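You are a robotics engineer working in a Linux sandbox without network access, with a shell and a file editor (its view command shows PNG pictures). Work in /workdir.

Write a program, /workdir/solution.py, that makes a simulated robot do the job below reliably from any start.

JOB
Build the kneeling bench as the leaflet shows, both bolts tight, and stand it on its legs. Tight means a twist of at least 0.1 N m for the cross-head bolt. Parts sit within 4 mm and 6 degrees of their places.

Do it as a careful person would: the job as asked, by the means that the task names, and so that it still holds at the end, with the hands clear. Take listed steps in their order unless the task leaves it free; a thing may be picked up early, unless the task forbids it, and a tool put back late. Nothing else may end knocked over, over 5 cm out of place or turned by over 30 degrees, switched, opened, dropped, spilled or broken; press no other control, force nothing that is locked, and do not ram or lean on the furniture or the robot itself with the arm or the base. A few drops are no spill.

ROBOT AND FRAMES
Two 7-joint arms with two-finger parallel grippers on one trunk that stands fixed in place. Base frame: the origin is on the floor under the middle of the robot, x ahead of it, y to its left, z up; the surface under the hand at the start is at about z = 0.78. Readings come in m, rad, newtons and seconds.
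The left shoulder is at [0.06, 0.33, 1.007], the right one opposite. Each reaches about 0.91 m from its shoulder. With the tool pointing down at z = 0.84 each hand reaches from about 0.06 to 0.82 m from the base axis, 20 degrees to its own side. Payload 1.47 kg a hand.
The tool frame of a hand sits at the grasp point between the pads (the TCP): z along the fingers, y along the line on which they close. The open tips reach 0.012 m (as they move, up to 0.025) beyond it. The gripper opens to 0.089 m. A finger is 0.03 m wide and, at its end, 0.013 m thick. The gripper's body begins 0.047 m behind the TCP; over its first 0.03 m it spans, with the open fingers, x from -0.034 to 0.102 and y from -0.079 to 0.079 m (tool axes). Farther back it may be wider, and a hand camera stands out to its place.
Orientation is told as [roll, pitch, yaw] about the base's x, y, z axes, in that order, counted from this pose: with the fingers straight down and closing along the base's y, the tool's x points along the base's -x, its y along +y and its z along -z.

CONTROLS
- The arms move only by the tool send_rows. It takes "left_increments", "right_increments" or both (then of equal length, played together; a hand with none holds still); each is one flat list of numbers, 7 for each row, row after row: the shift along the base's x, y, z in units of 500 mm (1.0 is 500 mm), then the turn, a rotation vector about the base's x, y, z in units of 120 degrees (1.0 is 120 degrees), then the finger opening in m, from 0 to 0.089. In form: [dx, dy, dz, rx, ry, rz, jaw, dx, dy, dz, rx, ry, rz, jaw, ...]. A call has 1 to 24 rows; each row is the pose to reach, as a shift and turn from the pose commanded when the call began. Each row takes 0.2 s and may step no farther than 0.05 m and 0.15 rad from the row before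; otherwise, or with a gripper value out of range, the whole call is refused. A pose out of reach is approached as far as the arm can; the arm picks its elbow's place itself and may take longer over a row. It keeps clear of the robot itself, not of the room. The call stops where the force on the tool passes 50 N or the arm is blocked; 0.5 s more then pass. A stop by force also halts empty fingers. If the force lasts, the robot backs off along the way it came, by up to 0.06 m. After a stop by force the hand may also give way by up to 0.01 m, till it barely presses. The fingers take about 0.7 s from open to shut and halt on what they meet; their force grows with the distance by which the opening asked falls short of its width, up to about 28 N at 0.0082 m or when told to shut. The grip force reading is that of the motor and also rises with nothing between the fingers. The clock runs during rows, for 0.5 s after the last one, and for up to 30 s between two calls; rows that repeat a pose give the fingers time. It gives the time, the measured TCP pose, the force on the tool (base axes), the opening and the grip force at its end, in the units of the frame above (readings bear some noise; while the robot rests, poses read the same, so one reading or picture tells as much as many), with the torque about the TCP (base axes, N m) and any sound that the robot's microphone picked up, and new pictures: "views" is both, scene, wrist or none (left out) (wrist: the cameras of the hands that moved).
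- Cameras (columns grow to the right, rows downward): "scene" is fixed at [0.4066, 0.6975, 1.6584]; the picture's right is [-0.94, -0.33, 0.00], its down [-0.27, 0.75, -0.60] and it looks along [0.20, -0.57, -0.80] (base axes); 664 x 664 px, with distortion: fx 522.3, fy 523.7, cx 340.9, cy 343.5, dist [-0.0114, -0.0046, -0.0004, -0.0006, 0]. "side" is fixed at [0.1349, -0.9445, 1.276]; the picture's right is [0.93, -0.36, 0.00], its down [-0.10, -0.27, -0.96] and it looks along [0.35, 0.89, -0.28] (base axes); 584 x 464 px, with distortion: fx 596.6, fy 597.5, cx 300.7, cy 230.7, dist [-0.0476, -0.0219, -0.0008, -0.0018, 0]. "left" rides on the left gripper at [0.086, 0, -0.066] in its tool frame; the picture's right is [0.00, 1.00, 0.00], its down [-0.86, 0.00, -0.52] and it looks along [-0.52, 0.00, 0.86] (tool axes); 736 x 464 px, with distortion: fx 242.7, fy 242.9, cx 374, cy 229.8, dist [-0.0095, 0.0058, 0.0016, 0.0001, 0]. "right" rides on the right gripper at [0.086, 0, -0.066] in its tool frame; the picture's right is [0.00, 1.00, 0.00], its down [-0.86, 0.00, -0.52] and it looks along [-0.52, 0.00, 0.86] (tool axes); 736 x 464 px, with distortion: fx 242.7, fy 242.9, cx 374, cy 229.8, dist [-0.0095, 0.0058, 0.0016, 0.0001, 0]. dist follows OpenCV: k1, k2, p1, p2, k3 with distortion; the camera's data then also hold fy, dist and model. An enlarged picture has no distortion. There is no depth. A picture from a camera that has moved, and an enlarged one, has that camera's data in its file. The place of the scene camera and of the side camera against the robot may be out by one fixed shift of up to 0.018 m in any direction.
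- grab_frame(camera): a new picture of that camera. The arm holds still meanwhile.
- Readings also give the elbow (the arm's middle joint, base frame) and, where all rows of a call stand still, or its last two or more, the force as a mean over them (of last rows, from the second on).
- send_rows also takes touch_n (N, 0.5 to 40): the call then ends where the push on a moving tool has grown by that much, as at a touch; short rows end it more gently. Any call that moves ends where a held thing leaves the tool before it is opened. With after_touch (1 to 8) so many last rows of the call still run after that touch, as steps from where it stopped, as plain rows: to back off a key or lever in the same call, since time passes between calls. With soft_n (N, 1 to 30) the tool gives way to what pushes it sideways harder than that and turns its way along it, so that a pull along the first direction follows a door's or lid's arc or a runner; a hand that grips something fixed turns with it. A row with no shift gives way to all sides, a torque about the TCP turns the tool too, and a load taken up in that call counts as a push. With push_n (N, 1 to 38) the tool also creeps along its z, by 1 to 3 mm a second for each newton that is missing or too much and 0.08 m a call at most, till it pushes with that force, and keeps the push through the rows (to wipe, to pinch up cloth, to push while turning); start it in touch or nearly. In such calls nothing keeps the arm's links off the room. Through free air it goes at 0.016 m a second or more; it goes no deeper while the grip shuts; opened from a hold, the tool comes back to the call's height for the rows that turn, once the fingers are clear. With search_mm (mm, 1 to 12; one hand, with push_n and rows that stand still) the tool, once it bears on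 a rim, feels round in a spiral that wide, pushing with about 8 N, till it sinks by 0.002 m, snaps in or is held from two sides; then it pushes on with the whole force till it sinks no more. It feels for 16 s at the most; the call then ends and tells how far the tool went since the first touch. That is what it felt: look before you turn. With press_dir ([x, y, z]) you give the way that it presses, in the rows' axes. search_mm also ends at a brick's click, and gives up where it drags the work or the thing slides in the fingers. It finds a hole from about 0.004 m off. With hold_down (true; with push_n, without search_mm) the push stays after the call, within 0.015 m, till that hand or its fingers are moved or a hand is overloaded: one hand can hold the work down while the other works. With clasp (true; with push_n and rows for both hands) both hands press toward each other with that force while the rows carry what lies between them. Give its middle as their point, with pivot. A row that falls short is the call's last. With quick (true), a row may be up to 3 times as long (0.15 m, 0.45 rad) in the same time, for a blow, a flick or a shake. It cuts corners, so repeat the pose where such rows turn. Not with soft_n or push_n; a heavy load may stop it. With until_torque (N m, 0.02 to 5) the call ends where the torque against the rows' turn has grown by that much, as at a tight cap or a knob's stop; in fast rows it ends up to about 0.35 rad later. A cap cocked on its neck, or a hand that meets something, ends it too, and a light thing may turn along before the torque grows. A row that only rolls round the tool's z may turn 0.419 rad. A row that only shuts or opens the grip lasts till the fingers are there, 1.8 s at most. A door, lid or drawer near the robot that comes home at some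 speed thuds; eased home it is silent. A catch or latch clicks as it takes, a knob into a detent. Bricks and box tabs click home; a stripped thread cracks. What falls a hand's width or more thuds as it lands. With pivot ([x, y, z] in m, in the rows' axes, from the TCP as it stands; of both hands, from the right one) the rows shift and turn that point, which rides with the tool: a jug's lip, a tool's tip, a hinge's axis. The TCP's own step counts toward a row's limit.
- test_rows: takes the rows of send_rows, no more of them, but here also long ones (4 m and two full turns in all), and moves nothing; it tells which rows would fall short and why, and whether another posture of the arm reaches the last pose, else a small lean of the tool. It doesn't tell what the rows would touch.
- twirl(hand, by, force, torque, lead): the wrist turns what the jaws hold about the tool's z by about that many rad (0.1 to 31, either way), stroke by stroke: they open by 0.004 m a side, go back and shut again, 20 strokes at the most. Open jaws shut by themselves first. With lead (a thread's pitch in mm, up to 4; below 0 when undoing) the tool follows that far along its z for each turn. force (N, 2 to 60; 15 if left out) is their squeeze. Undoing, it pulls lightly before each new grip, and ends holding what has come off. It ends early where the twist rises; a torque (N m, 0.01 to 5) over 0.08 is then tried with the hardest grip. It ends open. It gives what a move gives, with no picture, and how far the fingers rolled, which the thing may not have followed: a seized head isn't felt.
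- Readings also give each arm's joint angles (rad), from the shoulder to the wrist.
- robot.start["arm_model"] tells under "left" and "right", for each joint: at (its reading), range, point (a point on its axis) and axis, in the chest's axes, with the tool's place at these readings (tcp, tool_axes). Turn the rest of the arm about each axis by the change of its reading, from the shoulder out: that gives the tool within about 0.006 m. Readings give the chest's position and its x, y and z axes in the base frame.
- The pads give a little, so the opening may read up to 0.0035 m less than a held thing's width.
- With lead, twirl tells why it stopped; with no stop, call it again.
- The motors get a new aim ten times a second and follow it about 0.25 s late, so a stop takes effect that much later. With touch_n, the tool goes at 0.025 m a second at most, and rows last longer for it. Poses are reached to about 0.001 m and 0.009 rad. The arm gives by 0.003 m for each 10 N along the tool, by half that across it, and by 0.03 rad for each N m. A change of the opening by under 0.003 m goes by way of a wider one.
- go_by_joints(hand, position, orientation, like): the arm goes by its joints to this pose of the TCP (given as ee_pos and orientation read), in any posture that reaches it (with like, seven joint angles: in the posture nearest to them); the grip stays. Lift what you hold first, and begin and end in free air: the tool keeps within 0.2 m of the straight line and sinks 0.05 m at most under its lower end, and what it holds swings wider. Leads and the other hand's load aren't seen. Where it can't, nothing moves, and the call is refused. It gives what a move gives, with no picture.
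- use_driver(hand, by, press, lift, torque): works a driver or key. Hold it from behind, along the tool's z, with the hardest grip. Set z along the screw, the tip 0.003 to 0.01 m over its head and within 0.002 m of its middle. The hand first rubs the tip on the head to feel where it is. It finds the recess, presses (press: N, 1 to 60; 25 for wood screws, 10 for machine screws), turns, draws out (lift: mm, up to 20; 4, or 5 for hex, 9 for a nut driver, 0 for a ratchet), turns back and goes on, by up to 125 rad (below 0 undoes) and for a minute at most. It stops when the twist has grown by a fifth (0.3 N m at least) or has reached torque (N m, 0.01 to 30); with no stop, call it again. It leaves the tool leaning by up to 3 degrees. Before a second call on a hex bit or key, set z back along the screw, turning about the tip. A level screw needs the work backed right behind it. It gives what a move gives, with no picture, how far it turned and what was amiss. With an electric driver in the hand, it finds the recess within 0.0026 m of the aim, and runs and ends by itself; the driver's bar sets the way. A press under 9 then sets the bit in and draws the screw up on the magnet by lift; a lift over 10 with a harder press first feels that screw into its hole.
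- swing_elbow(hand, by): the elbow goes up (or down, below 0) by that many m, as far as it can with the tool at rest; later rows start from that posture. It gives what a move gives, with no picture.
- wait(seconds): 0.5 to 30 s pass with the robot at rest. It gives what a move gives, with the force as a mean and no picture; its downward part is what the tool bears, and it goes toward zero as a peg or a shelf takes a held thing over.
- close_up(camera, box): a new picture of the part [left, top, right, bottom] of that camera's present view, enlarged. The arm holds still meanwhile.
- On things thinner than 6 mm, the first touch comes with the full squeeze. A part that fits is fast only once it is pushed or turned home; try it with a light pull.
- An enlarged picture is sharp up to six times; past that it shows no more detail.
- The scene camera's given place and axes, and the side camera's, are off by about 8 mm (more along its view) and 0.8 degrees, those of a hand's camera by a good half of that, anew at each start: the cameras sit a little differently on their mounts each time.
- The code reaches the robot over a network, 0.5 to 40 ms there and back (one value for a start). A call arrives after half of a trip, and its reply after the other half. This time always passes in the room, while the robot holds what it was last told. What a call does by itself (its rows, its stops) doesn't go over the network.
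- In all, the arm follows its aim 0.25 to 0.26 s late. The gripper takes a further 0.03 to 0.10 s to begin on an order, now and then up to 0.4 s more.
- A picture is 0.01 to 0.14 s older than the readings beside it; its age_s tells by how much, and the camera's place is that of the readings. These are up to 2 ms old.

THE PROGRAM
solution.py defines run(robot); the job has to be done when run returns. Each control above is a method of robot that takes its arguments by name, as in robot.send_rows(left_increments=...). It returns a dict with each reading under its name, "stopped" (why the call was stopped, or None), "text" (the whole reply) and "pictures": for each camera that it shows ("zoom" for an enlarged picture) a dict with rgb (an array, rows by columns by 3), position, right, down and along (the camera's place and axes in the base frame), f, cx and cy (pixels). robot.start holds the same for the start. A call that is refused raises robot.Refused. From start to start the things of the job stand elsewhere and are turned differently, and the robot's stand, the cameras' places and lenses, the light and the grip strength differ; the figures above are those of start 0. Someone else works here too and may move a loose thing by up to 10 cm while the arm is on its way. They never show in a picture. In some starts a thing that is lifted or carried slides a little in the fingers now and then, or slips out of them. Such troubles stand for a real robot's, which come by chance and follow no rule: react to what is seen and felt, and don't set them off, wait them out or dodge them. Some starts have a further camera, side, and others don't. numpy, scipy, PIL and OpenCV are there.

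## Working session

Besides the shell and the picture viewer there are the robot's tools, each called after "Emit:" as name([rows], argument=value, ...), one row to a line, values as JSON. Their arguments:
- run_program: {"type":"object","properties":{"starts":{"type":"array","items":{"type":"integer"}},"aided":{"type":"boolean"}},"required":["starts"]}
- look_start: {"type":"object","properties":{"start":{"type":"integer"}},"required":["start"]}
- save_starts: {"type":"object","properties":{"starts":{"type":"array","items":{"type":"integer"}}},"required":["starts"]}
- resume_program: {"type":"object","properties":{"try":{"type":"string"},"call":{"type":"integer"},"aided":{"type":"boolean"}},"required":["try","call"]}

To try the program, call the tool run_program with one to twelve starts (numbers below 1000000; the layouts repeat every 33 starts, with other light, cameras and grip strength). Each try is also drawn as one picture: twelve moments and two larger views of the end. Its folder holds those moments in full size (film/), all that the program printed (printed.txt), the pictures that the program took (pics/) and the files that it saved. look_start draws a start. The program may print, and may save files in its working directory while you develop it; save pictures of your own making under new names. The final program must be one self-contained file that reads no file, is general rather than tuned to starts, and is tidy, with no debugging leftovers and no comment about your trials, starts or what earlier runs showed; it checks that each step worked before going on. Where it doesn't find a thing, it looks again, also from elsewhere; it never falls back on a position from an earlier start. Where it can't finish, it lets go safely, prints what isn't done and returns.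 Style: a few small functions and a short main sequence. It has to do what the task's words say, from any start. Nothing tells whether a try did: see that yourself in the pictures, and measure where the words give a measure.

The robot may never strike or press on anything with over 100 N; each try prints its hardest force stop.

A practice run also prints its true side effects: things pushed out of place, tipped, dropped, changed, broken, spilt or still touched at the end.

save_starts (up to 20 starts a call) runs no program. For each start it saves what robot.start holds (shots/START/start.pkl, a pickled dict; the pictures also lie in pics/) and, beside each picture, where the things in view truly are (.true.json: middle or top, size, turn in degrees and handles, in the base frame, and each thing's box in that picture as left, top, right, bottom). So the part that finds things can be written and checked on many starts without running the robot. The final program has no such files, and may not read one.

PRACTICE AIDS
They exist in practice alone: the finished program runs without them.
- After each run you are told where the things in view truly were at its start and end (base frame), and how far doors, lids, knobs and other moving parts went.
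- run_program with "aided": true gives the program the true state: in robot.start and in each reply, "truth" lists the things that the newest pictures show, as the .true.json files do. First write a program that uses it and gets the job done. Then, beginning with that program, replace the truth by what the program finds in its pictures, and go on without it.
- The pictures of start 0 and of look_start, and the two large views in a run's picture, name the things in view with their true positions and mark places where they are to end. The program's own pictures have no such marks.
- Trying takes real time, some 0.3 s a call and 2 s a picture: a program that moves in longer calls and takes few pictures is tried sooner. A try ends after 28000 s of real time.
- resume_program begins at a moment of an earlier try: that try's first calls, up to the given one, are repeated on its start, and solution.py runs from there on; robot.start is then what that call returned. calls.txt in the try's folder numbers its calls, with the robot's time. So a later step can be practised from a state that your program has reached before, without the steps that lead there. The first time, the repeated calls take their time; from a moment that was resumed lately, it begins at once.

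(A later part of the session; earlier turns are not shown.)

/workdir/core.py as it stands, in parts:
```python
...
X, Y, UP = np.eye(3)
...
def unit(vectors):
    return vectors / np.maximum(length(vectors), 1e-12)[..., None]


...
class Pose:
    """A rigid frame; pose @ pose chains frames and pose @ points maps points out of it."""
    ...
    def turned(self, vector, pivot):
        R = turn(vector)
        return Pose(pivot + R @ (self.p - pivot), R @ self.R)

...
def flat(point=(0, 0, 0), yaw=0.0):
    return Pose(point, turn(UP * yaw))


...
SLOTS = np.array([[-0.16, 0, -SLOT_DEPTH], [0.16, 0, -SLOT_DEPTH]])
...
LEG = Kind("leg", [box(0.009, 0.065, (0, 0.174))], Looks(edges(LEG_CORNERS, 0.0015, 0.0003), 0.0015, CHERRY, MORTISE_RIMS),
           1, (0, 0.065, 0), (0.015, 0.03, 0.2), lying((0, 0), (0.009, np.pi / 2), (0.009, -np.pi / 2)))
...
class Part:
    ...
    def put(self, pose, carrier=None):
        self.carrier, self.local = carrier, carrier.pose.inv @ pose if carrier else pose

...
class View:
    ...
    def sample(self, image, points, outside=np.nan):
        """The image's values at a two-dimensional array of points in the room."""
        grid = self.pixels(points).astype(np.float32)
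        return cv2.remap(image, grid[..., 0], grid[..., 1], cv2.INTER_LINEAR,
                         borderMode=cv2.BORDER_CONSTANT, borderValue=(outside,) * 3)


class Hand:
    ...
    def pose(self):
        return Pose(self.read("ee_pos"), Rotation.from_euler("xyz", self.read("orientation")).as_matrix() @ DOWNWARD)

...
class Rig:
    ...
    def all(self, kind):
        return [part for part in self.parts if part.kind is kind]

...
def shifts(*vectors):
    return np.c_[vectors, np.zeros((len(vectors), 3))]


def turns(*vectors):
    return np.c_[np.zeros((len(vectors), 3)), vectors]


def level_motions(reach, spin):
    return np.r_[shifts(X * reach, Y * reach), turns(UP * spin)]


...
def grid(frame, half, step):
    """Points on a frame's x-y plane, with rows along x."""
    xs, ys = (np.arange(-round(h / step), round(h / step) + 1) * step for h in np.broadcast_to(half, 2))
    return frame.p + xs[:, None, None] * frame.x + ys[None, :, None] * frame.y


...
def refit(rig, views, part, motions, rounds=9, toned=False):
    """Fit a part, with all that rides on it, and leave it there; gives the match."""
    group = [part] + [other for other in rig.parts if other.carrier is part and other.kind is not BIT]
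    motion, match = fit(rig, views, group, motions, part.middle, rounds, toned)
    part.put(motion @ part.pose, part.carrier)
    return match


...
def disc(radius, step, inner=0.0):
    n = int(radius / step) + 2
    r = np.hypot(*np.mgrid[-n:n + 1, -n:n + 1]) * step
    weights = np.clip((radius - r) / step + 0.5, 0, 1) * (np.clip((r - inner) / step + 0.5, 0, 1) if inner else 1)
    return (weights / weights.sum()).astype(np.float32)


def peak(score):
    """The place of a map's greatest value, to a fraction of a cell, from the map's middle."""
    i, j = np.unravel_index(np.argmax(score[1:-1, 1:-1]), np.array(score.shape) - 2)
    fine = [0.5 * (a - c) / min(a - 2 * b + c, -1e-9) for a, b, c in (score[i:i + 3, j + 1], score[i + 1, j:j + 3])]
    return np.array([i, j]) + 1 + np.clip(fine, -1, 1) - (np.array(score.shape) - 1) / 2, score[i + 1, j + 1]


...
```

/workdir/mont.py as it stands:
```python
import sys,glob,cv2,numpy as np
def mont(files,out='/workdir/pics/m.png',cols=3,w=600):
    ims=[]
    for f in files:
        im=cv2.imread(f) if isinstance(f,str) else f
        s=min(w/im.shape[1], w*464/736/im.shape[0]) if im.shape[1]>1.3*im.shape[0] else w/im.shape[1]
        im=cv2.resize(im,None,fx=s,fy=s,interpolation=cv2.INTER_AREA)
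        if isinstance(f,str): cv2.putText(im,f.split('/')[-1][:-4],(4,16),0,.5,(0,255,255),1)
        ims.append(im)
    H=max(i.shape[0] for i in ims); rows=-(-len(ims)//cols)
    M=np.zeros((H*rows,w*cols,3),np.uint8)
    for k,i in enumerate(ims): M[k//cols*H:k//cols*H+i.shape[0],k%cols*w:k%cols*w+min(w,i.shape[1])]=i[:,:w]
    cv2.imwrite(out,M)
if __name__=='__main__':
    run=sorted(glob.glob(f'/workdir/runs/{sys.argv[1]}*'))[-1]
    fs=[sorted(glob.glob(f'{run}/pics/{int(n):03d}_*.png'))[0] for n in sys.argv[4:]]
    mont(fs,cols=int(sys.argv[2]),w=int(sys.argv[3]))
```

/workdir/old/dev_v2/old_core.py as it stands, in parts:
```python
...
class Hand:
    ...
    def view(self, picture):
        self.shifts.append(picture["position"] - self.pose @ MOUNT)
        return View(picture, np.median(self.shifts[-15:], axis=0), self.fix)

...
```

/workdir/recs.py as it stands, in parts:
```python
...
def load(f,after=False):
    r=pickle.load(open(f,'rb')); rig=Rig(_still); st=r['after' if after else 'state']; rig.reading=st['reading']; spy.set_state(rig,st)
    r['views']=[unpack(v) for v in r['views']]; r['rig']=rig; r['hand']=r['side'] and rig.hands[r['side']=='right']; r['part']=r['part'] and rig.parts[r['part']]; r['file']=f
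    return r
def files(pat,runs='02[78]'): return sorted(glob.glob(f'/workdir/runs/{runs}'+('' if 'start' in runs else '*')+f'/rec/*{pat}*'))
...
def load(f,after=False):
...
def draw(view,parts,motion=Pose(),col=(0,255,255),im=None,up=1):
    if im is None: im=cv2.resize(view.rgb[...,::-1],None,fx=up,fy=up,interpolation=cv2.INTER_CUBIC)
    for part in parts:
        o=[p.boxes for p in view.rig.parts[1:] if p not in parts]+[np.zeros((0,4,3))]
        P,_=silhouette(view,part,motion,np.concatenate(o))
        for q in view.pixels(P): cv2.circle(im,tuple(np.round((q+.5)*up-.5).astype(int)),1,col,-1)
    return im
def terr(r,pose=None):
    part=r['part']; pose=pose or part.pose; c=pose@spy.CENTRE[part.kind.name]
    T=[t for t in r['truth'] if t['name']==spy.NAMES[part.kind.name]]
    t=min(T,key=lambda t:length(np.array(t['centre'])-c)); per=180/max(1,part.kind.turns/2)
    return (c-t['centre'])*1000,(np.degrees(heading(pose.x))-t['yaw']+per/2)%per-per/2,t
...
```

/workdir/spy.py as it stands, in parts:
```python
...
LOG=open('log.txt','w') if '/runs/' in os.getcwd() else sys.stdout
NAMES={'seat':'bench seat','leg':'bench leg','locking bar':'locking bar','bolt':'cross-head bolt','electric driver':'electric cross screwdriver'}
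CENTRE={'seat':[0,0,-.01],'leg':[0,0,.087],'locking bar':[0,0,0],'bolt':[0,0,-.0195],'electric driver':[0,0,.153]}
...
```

View /workdir/runs/034_start18/film.png

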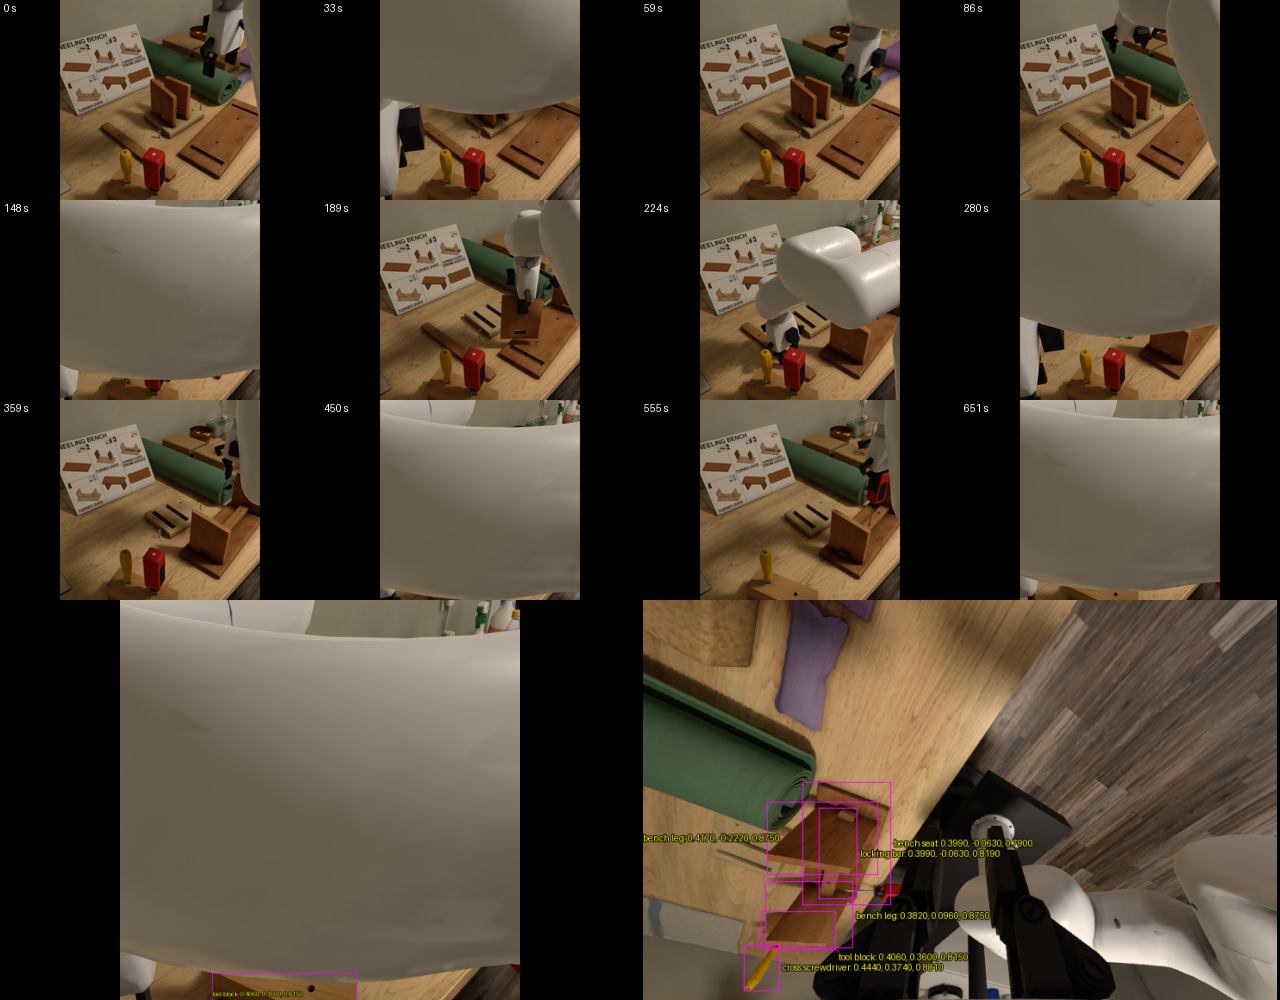

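```bash
cd /workdir; grep -n "" runs/034_start18/log.txt | sed -n '/#4[4-9]/,/#59/p' | sed 's/hardest press.*//' | cut -c1-200; python - <<'E'
from recs import *
from mont import mont
ims=[]
for n in ('052','058'):
    r=load(files(n+'_*','034_start18')[0],after=True)
    for v in r['views']:
        im=np.uint8(255*(v.rgb[...,::-1]/255.)**.6).copy(); ims.append(draw(v,[r['part']],im=im))
mont(ims,cols=3,w=600)
E
```

```text
154:304 490.9 #44 seat seat moved 0.8 err [-0.4  0.6  0. ] yaw 96.3/-84.0 tilt 0.0/0 q [0.81] 
155:304 490.9 #45 inspect bolt moved 0.9 err [-0.   0.3  0. ] yaw 6.2/-25.0 tilt 0.0/0 q [0.7, 0.72] fitted
156:304 490.9 #45 inspect bolt moved 0.4 err [-0.   0.6  0. ] yaw 6.4/-146.0 tilt 0.0/0 q [0.7, 0.72] fitted
157:304 490.9 #45 inspect seat moved 0.8 err [-0.4  0.6  0. ] yaw 96.3/-84.0 tilt 0.0/0 q [0.7, 0.72] 
158:305 496.2      r {} [0.2994, -0.5506, 1.1495] F [0.7, -0.3, -0.1] M [-0.03, 0.01, -0.02] jaw 0.0242 
159:306 498.9      l {} [0.365, 0.3444, 1.0492] F [1.0, 0.1, 0.6] M [-0.02, -0.01, -0.05] jaw 0.0664 
160:308 498.9 #46 sight electric driver moved 1.1 err [-1.5 -0.5 -0. ] yaw 21.1/20.0 tilt 0.0/0 q [0.83] 
161:309 500.0      l {} [0.3657, 0.3439, 1.0481] F [-0.6, -0.2, -0.8] M [0.04, 0.01, 0.03] jaw 0.0664 
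162:310 500.7      l {} [0.3663, 0.343, 1.0494] F [0.1, 1.1, -0.9] M [-0.04, 0.01, 0.0] jaw 0.0664 
163:311 504.6      l {'touch_n': 6} [0.3652, 0.3442, 0.9757] F [0.8, 0.4, 0.1] M [0.01, 0.01, 0.01] jaw 0.0664 
164:312 505.4      l {} [0.366, 0.343, 0.9731] F [0.2, -0.5, -1.0] M [0.06, -0.02, -0.01] jaw 0.0664 
165:313 507.0      l {} [0.3658, 0.3431, 0.9736] F [-0.03, -0.08, 0.12] M [0.03, -0.04, -0.04] jaw 0.042 
166:313 507.0 close_on left electric driver [0.3658 0.3431 0.9736] lean 0.00 roll 0.3 q7 0.6 jaw 0.042
167:314 509.7      l {} [0.3661, 0.3427, 1.0587] F [-0.1, -0.3, -2.9] M [-0.04, 0.0, 0.02] jaw 0.042 
168:316 509.7 #47 held electric driver moved 0.7 err [-0.4 -0.   0.6] yaw 21.1/21.0 tilt 1.3/1 q [0.68, 0.78] 
169:317 516.1      l {} [0.4536, -0.0616, 1.0551] F [0.6, -0.2, -2.5] M [0.01, -0.02, -0.01] jaw 0.042 
170:318 517.6      l {} [0.4075, -0.147, 1.055] F [0.4, -0.2, -2.6] M [0.03, 0.04, 0.03] jaw 0.042 
171:321 517.6 #48 seat seat moved 0.0 err [-0.4  0.6  0. ] yaw 96.3/-84.0 tilt 0.0/0 q [0.82] 
172:323 517.6 #49 held electric driver moved 0.0 err [-1.3 -0.4 -0.1] yaw -15.0/-15.0 tilt 0.2/1 q [0.78, 0.78] 
173:324 519.7      l {} [0.405, -0.1097, 1.0543] F [-0.3, 1.8, -2.5] M [-0.01, 0.01, -0.01] jaw 0.042 
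174:326 521.5      l {} [0.3873, -0.1776, 1.0549] F [-0.2, 0.2, -2.9] M [0.02, 0.03, 0.02] jaw 0.042 
175:328 522.6      l {} [0.3949, -0.1428, 1.0551] F [-0.2, -0.4, -3.6] M [0.01, 0.03, -0.01] jaw 0.042 
176:329 522.6 #50 bolt bolt moved 2.3 err [-0.  -0.5 -2.1] yaw 6.4/-146.0 tilt 0.0/0 q [0.76, 0.34] fitted
177:329 522.6 #50 bolt electric driver moved 12.6 err [-0.1  0.   0.1] yaw -15.0/-15.0 tilt 1.3/2 q [0.76, 0.34] 
178:330 525.4      l {'touch_n': 4} [0.4075, -0.1481, 1.0304] F [-0.1, 0.4, -3.1] M [0.04, 0.02, 0.03] jaw 0.042 
179:331 526.2      l {} [0.4068, -0.1474, 1.0306] F [0.6, -1.0, -3.1] M [-0.02, 0.02, -0.02] jaw 0.042 
180:332 526.9      l {} [0.4076, -0.1466, 1.0303] F [0.2, 0.5, -3.3] M [-0.01, -0.01, 0.02] jaw 0.042 
181:333 528.5      l {'touch_n': 3} [0.4071, -0.1462, 1.0229] F [-0.1, -0.1, -2.4] M [0.02, 0.01, 0.02] jaw 0.042 
182:334 530.6      l {'push_n': 11} [0.4073, -0.1465, 1.0212] F [-0.91, 1.12, 5.9] M [0.25, 0.2, -0.01] jaw 0.042 
183:335 532.8      l {'push_n': 11} [0.4076, -0.1466, 1.019] F [-0.91, 1.42, 7.09] M [0.29, 0.21, 0.01] jaw 0.042 
184:336 534.9      l {'push_n': 11} [0.4076, -0.1468, 1.0163] F [-1.02, 1.25, 7.04] M [0.13, 0.06, 0.05] jaw 0.042 
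185:337 537.0      l {'push_n': 11} [0.4081, -0.1468, 1.0156] F [-0.88, 0.94, 8.0] M [-0.05, -0.01, 0.04] jaw 0.042 
186:338 539.1      l {'push_n': 11} [0.408, -0.1469, 1.0151] F [-0.3, 0.73, 7.95] M [0.07, 0.0, 0.08] jaw 0.042 
187:339 541.2      l {'push_n': 11} [0.4079, -0.1464, 1.0154] F [0.43, 0.3, 7.86] M [0.16, 0.07, 0.04] jaw 0.042 
188:339 541.2 lean_on left [ 0.4079 -0.1464  1.0154] lean 0.02 roll 0.7 q7 0.6 jaw 0.042
189:340 543.2      l {} [0.4073, -0.146, 1.0454] F [-0.2, 0.0, -3.1] M [0.05, -0.04, 0.0] jaw 0.042 
190:342 543.2 #51 held electric driver moved 2.3 err [0.1 0.6 0.6] yaw -15.0/-15.0 tilt 1.7/1 q [0.64, 0.78] 
191:343 544.6      l {} [0.4049, -0.1096, 1.0456] F [0.6, 0.5, -2.7] M [0.0, 0.0, 0.0] jaw 0.042 
192:345 546.3      l {} [0.3869, -0.1768, 1.0454] F [0.1, -0.7, -3.5] M [0.04, 0.01, 0.03] jaw 0.042 
193:347 547.3      l {} [0.3955, -0.1419, 1.0457] F [0.2, 0.5, -2.9] M [0.01, 0.01, -0.01] jaw 0.042 
194:348 547.3 #52 bolt bolt moved 6.9 err [ 2.1 -0.3 -3.6] yaw 6.4/-84.0 tilt 0.0/0 q [0.68, 0.36] fitted
195:348 547.3 #52 bolt electric driver moved 11.9 err [-0.2  0.6  0.9] yaw -15.0/-15.0 tilt 0.7/1 q [0.68, 0.36] 
196:348 547.3 drive left bolt [ 0.3955 -0.1419  1.0457] lean 0.02 roll 0.7 q7 0.7 jaw 0.042
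197:350 547.3 #53 held electric driver moved 1.1 err [-1.1  0.8  0.4] yaw -15.0/-15.0 tilt 1.3/1 q [0.68, 0.78] 
198:351 551.2      l {} [0.3882, 0.0223, 1.0521] F [-0.4, -0.2, -3.4] M [0.03, 0.02, -0.04] jaw 0.042 
199:354 551.2 #54 seat seat moved 0.0 err [-0.4  0.6  0. ] yaw 96.3/-84.0 tilt 0.0/0 q [0.79] 
200:356 551.2 #55 held electric driver moved 0.0 err [-0.7  0.1  0.8] yaw -15.0/-15.0 tilt 0.1/1 q [0.77, 0.77] 
201:357 553.3      l {} [0.3851, 0.0595, 1.0517] F [-0.9, -0.5, -3.4] M [0.03, 0.03, -0.02] jaw 0.042 
202:359 555.0      l {} [0.3675, -0.0086, 1.0529] F [-0.3, 0.0, -3.3] M [0.02, -0.01, -0.02] jaw 0.042 
203:361 556.0      l {} [0.3774, 0.0254, 1.0519] F [-0.6, 0.7, -2.5] M [0.01, 0.05, 0.01] jaw 0.042 
204:362 556.0 #56 bolt bolt moved 2.4 err [-0.2 -0.3 -2.3] yaw 6.2/-25.0 tilt 0.0/0 q [0.74, 0.31] fitted
205:362 556.0 #56 bolt electric driver moved 11.0 err [-0.3  0.   0.6] yaw -14.9/-15.0 tilt 0.4/1 q [0.74, 0.31] 
206:363 558.7      l {'touch_n': 4} [0.3864, 0.0214, 1.0294] F [-0.2, 0.6, -3.3] M [-0.02, -0.01, 0.0] jaw 0.042 
207:364 559.4      l {} [0.3881, 0.0222, 1.0284] F [-0.2, 0.3, -2.3] M [-0.06, -0.07, 0.03] jaw 0.042 
208:365 560.1      l {} [0.3892, 0.022, 1.0279] F [-0.1, 0.1, -3.4] M [0.01, 0.0, -0.01] jaw 0.042 
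209:366 561.7      l {'touch_n': 3} [0.3889, 0.022, 1.0214] F [-0.4, -0.9, -2.9] M [-0.02, 0.06, 0.01] jaw 0.042 
210:367 563.8      l {'push_n': 11} [0.3892, 0.0215, 1.0195] F [-1.25, 0.77, 6.33] M [0.22, 0.37, 0.02] jaw 0.042 
211:368 565.9      l {'push_n': 11} [0.3889, 0.0216, 1.0172] F [-1.23, 1.19, 6.87] M [0.16, 0.18, 0.03] jaw 0.042 
212:369 568.0      l {'push_n': 11} [0.3893, 0.0215, 1.0152] F [-1.28, 0.9, 6.86] M [0.22, 0.2, 0.0] jaw 0.042 
213:370 570.2      l {'push_n': 11} [0.3892, 0.0216, 1.014] F [-0.78, 0.75, 7.67] M [-0.04, 0.11, 0.06] jaw 0.042 
214:371 572.3      l {'push_n': 11} [0.3897, 0.0215, 1.0135] F [-0.24, 0.21, 7.61] M [0.19, -0.07, 0.0] jaw 0.042 
215:372 574.4      l {'push_n': 11} [0.3902, 0.0219, 1.0136] F [0.55, -0.07, 8.18] M [-0.11, -0.17, 0.0] jaw 0.042 
216:372 574.4 lean_on left [0.3902 0.0219 1.0136] lean 0.02 roll 0.5 q7 0.5 jaw 0.042
217:373 576.3      l {} [0.3895, 0.022, 1.0428] F [-0.1, 0.4, -3.4] M [0.03, -0.02, 0.0] jaw 0.042 
218:375 576.3 #57 held electric driver moved 2.4 err [-0.2  0.9  0.8] yaw -14.9/-15.0 tilt 2.0/1 q [0.64, 0.77] 
219:376 577.7      l {} [0.3854, 0.0595, 1.0435] F [-0.7, 1.0, -3.3] M [-0.02, 0.0, -0.05] jaw 0.042 
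220:378 579.4      l {} [0.3706, -0.0093, 1.0425] F [0.6, 0.8, -2.6] M [0.02, -0.02, -0.01] jaw 0.042 
221:380 580.4      l {} [0.3779, 0.0252, 1.0427] F [0.0, -0.2, -3.2] M [0.02, -0.02, -0.03] jaw 0.042 
222:381 580.4 #58 bolt bolt moved 0.0 err [-0.2  0.7  3.7] yaw 6.2/-56.0 tilt 0.0/0 q [0.0] fitted
223:381 580.4 #58 bolt electric driver moved 12.0 err [-0.8  0.1  1.7] yaw -14.9/-15.0 tilt 2.0/1 q [0.0] 
224:381 580.4 drive left bolt [0.3779 0.0252 1.0427] lean 0.01 roll 0.5 q7 0.5 jaw 0.042
225:381 580.4 PRINT Trouble with tightening the bolts: a bolt's head is not to be seen
226:381 580.4 ['run', 'tighten', 'drive', 'sight_bolt']
227:382 582.3      l {'touch_n': 10} [0.3776, 0.0255, 1.0573] F [-0.2, 0.6, -3.8] M [-0.03, 0.01, -0.01] jaw 0.042 
228:382 582.3 back_away left [0.3776 0.0255 1.0573] lean 0.01 roll 0.5 q7 0.5 jaw 0.042
229:382 582.3 back_away right [ 0.2997 -0.5502  1.1494] lean 0.00 roll -0.3 q7 1.3 jaw 0.0242
230:382 582.3 recover
231:384 582.3 #59 held electric driver moved 0.0 err [-1.1  0.4  1.3] yaw -14.9/-15.0 tilt 2.0/1 q [0.77, 0.78] 
```

View /workdir/pics/m.png

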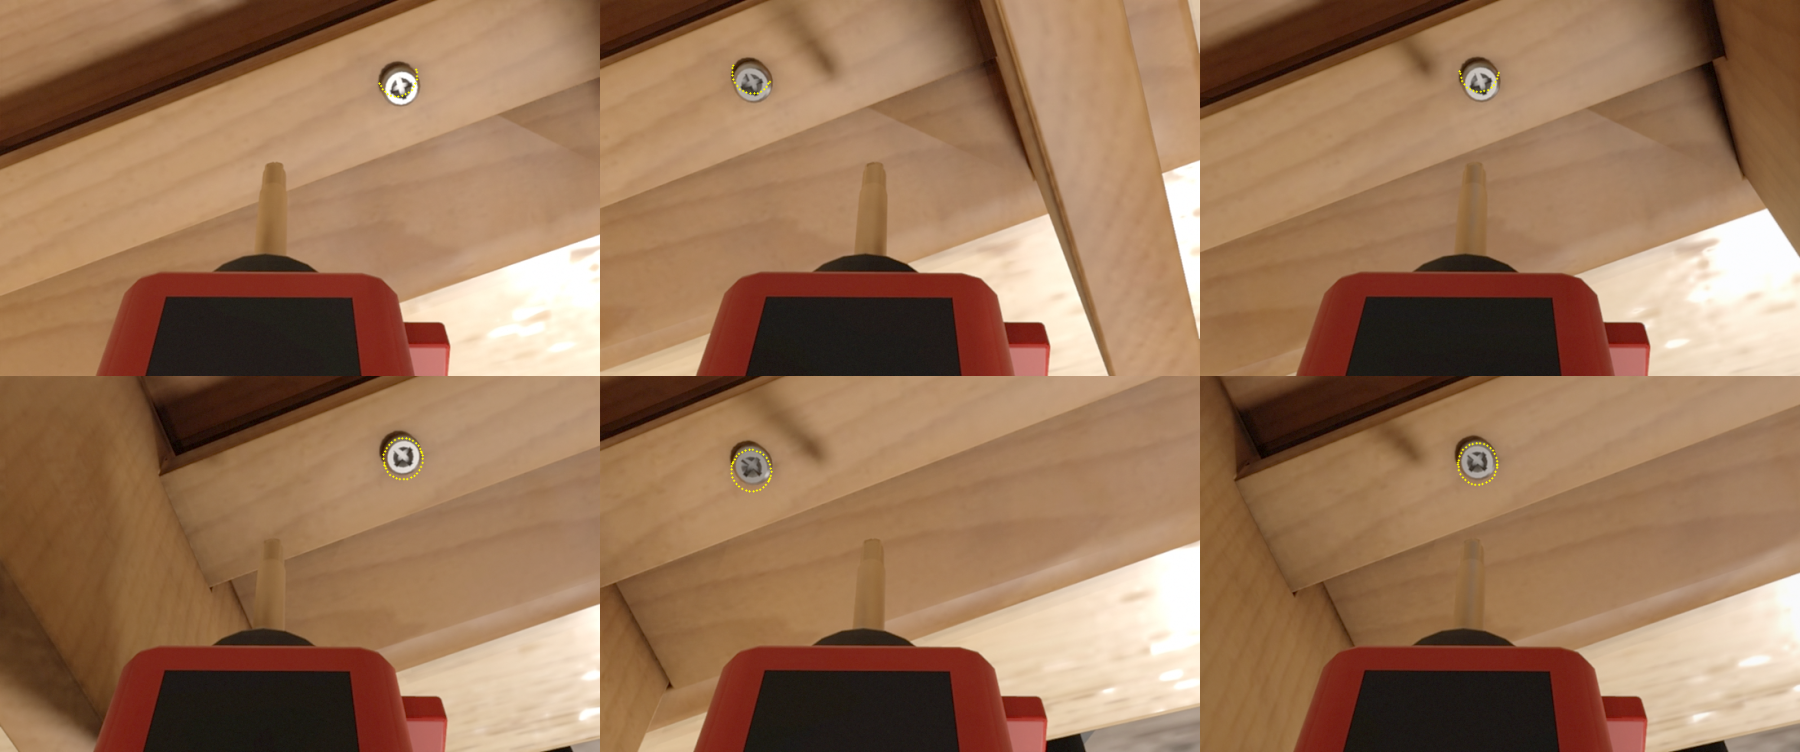

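```bash
cd /workdir; cat > t_head.py <<'E'
from recs import *
import sys
def find_head(view, near, reach):
    step = 0.0002
    patch = np.nan_to_num(view.sample(view.colours, grid(flat(near), reach + 0.011, step)))
    blue=patch[...,2]; steel=patch[...,2]-patch[...,0]
    mean = lambda image, outer, inner=0.0: cv2.filter2D(image, -1, disc(outer, step, inner))
    out=[]
    for im,R in ((blue,.0051),(steel,.0052),(blue+steel,.0051)):
        offset, match = peak(mean(im, R, 0.0036) - mean(im, R+.0016, R))
        out.append((near + [*(offset * step), 0], match))
    return out,patch
def meet(views,points):
    rays=[unit(p-v.camera.p) for v,p in zip(views,points)]
    A=[np.eye(3)-np.outer(r,r) for r in rays]
    return np.linalg.solve(sum(A),sum(a@p for a,p in zip(A,points)))
ims=[]
for f in files('bolt_bolt',sys.argv[1]):
    r=load(f); b=r['part']; T=terr(r)[2]; top=np.array([*T['centre'][:2],T['foot_top_z'][1]])
    res=[find_head(v,b.pose.p,.008) for v in r['views']]
    print(f[14:-14],top[2],*[f"{(meet(r['views'],[x[0][k][0] for x in res])-top)*1000} {np.array([x[0][k][1] for x in res])}" for k in range(3)])
    ims.append(np.hstack([np.uint8(np.clip(np.exp(x[1])*1.5,0,255))[...,::-1] for x in res]))
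while len(ims)%3: ims.append(ims[0]*0)
cv2.imwrite('pics/m.png',np.vstack([np.hstack(ims[i:i+3]) for i in range(0,len(ims),3)]))
E
python t_head.py 034_start18
```

```text
034_start18/rec/050 0.838 [ 0.05 -0.27 -2.64] [1.01 0.76 0.88] [-0.31 -0.37 -2.64] [0.48 0.49 0.46] [-0.05 -0.3  -2.69] [1.49 1.24 1.35]
034_start18/rec/052 0.832 [-0.01 -0.14 -1.21] [0.94 0.67 0.79] [-0.05 -0.22 -1.45] [0.5  0.51 0.47] [ 0.07 -0.22 -1.16] [1.47 1.2  1.28]
034_start18/rec/056 0.838 [ 0.05 -0.37 -2.46] [0.93 0.79 0.82] [-0.15 -0.63 -1.75] [0.5  0.57 0.53] [-0.05 -0.46 -2.25] [1.44 1.35 1.35]
034_start18/rec/058 0.832 [ 0.49  0.4  -0.67] [0.91 0.71 0.78] [ 0.59  0.17 -0.07] [0.5  0.58 0.54] [ 0.49  0.34 -0.62] [1.43 1.31 1.35]
034_start18/rec/062 0.832 [ 0.09  0.45 -2.45] [0.89 0.69 0.75] [ 0.15  0.28 -2.12] [0.51 0.57 0.54] [ 0.09  0.41 -2.46] [1.42 1.29 1.32]
034_start18/rec/066 0.832 [ 0.29  0.33 -1.78] [0.9  0.73 0.76] [ 0.36  0.12 -1.32] [0.5  0.59 0.54] [ 0.3   0.27 -1.72] [1.43 1.34 1.32]
034_start18/rec/070 0.832 [ 0.33  0.36 -1.63] [0.91 0.72 0.77] [ 0.4   0.17 -1.23] [0.51 0.59 0.54] [ 0.34  0.31 -1.59] [1.43 1.34 1.33]
034_start18/rec/074 0.832 [-0.01  0.59 -3.57] [0.9  0.7  0.76] [ 0.1   0.37 -2.96] [0.5  0.58 0.54] [ 0.03  0.52 -3.41] [1.42 1.3  1.32]
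034_start18/rec/078 0.832 [ 0.25  0.33 -1.97] [0.9  0.71 0.76] [ 0.29  0.13 -1.63] [0.5  0.6  0.54] [ 0.24  0.29 -2.  ] [1.42 1.32 1.32]
034_start18/rec/082 0.832 [ 0.37  0.16 -1.25] [0.91 0.7  0.76] [ 0.45 -0.04 -0.76] [0.51 0.58 0.54] [ 0.38  0.11 -1.22] [1.44 1.29 1.32]
034_start18/rec/086 0.832 [ 0.18  0.41 -2.17] [0.9  0.71 0.77] [ 0.24  0.21 -1.76] [0.5  0.58 0.54] [ 0.18  0.36 -2.12] [1.42 1.31 1.33]
```

View /workdir/pics/m.png

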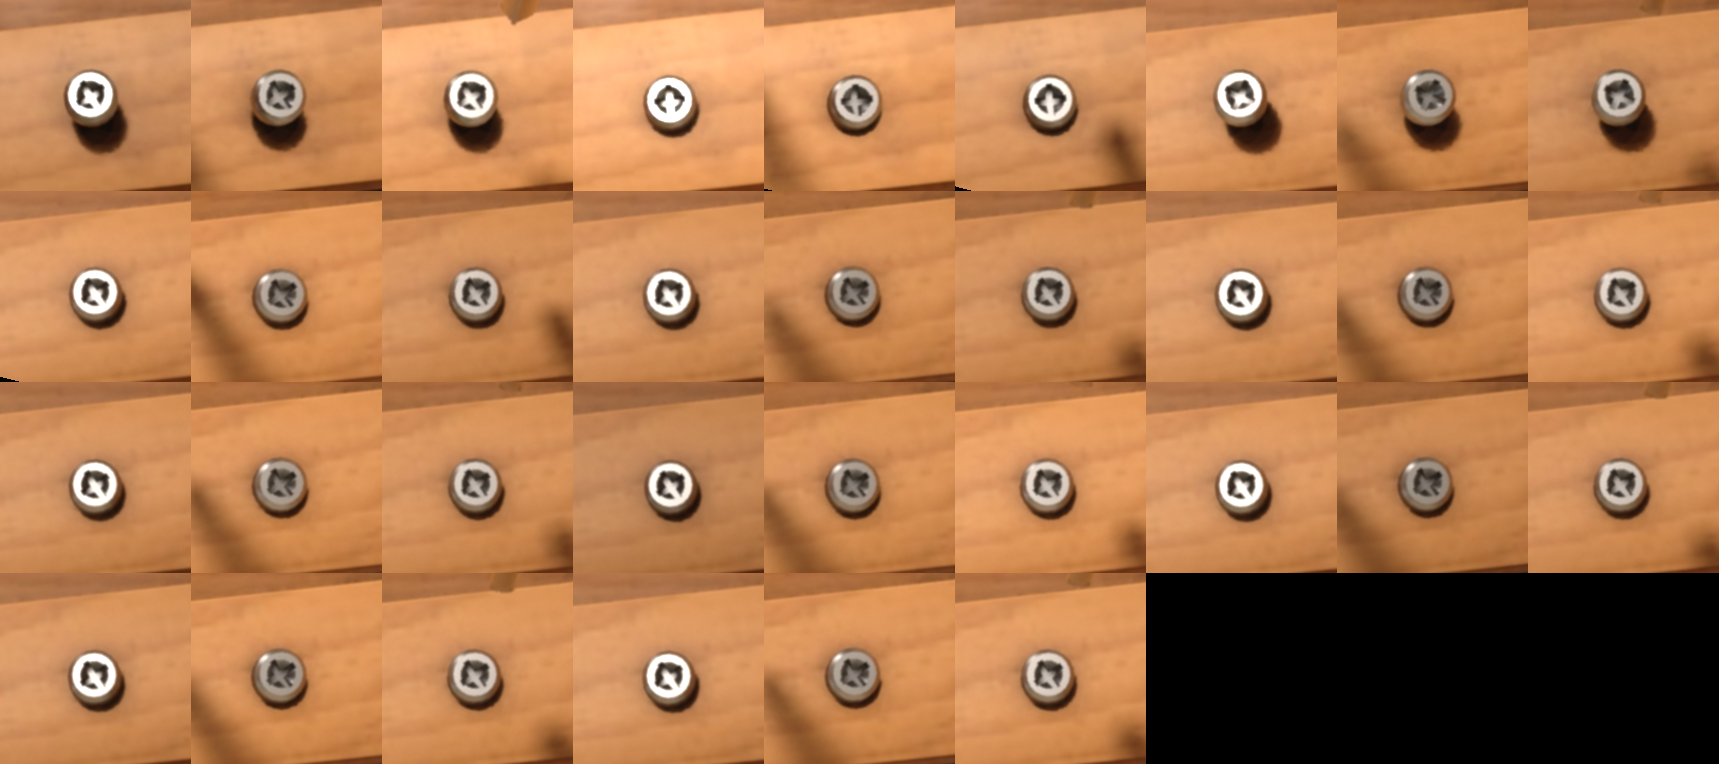

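```bash
cd /workdir; cat > t_leg.py <<'E'
from recs import *
import sys
F=files('inspect_leg','034')+files('_bar_bar','0[23][278]')[::2]
for f in F[int(sys.argv[1])::2]:
    r=load(f,after=True); rig=r['rig']; views=r['views'][:2]
    if len(r['views'])>4: continue
    seat=rig.seat; t=[t for t in r['truth'] if t['name']=='bench seat']
    if not t: continue
    if '034' not in f: refit(rig,views,seat,level_motions(.004,.02))
    o=[]
    for leg in rig.all(LEG):
        loc=seat.pose.inv@leg.pose
        if abs(abs(loc.p[0])-.16)>.01 or abs(loc.p[1])>.02: continue
        P=seat.pose@Pose(SLOTS[int(loc.p[0]>0)]); q=[]
        for H in (P,P+UP*.012,P.turned(P.x*.092,P@[0,-.065,0]),P.turned(-P.x*.092,P@[0,.065,0]),P+UP*.006):
            leg.put(H,seat); q.append(refit(rig,views,leg,np.r_[shifts(P.x*.003,P.y*.003),turns(UP*.02)]))
        leg.put(P,seat); o.append(f"{q[0]:.2f} {np.array(q[1:])-q[0]}")
    print(f[14:30],*o)
E
export OMP_NUM_THREADS=1; python t_leg.py 0 > /tmp/a.txt & python t_leg.py 1 > /tmp/b.txt; wait; cat /tmp/a.txt /tmp/b.txt
```

```text
034_start18/rec/ 0.75 [-0.17 -0.1  -0.2  -0.04]
034_start19/rec/ 0.76 [-0.16 -0.15 -0.14 -0.04]
034_start3/rec/0 0.76 [-0.18 -0.13 -0.21 -0.05]
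034_start3/rec/0 0.77 [-0.19 -0.14 -0.22 -0.07] 0.76 [-0.17 -0.2  -0.16 -0.06]
034_start6/rec/0 0.71 [-0.06 -0.12 -0.15 -0.03]
034_start6/rec/0 0.74 [-0.1  -0.16 -0.17 -0.04] 0.77 [-0.15 -0.2  -0.23 -0.05]
027_start2/rec/0 0.67 [-0.11 -0.15 -0.16 -0.05] 0.78 [-0.11 -0.27 -0.24 -0.07]
027_start6/rec/0 0.76 [-0.11 -0.24 -0.23 -0.09] 0.70 [-0.05 -0.17 -0.13 -0.04]
028_start1/rec/0 0.73 [-0.16 -0.19 -0.24 -0.06] 0.73 [-0.2  -0.25 -0.3  -0.02]
028_start5/rec/0 0.76 [-0.15 -0.24 -0.28 -0.02] 0.73 [-0.09 -0.16 -0.15 -0.04]
028_start9/rec/0 0.69 [-0.08 -0.23 -0.21 -0.09] 0.66 [-0.06 -0.14 -0.14 -0.03]
032_start14/rec/ 0.74 [-0.15 -0.28 -0.22 -0.04] 0.68 [-0.08 -0.16 -0.12 -0.02]
032_start16/rec/ 0.73 [-0.1  -0.17 -0.15 -0.03] 0.74 [-0.07 -0.2  -0.23 -0.1 ]
032_start18/rec/ 0.76 [-0.14 -0.18 -0.26 -0.05] 0.71 [-0.19 -0.12 -0.22 -0.  ]
034_start18/rec/ 0.76 [-0.14 -0.18 -0.17 -0.05] 0.78 [-0.19 -0.12 -0.2  -0.06]
034_start19/rec/ 0.76 [-0.16 -0.19 -0.16 -0.04] 0.73 [-0.16 -0.17 -0.16 -0.05]
034_start3/rec/0 0.76 [-0.19 -0.13 -0.2  -0.06] 0.75 [-0.16 -0.2  -0.17 -0.06]
034_start3/rec/0 0.80 [-0.13 -0.2  -0.18 -0.06] 0.78 [-0.2  -0.2  -0.23 -0.08]
034_start6/rec/0 0.72 [-0.08 -0.12 -0.15 -0.05] 0.79 [-0.21 -0.21 -0.17 -0.04]
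034_start6/rec/0 0.71 [-0.13 -0.16 -0.14 -0.05] 0.74 [-0.1  -0.18 -0.16 -0.04]
027_start3/rec/0 0.77 [-0.1  -0.26 -0.22 -0.03] 0.73 [-0.06 -0.16 -0.12 -0.04]
028_start0/rec/0 0.69 [-0.13 -0.09 -0.22 -0.05] 0.77 [-0.13 -0.25 -0.25 -0.09]
028_start4/rec/0 0.72 [-0.09 -0.21 -0.28 -0.01] 0.75 [-0.12 -0.17 -0.2  -0.04]
028_start7/rec/0 0.75 [-0.09 -0.24 -0.23 -0.12] 0.73 [-0.1  -0.19 -0.22 -0.04]
032_start13/rec/ 0.72 [-0.11 -0.17 -0.21 -0.03] 0.74 [-0.11 -0.14 -0.24 -0.1 ]
032_start15/rec/ 0.75 [-0.07 -0.15 -0.13 -0.04] 0.74 [-0.05 -0.15 -0.23 -0.07]
032_start17/rec/ 0.72 [-0.21 -0.18 -0.28 -0.05] 0.72 [-0.15 -0.19 -0.24 -0.06]
```

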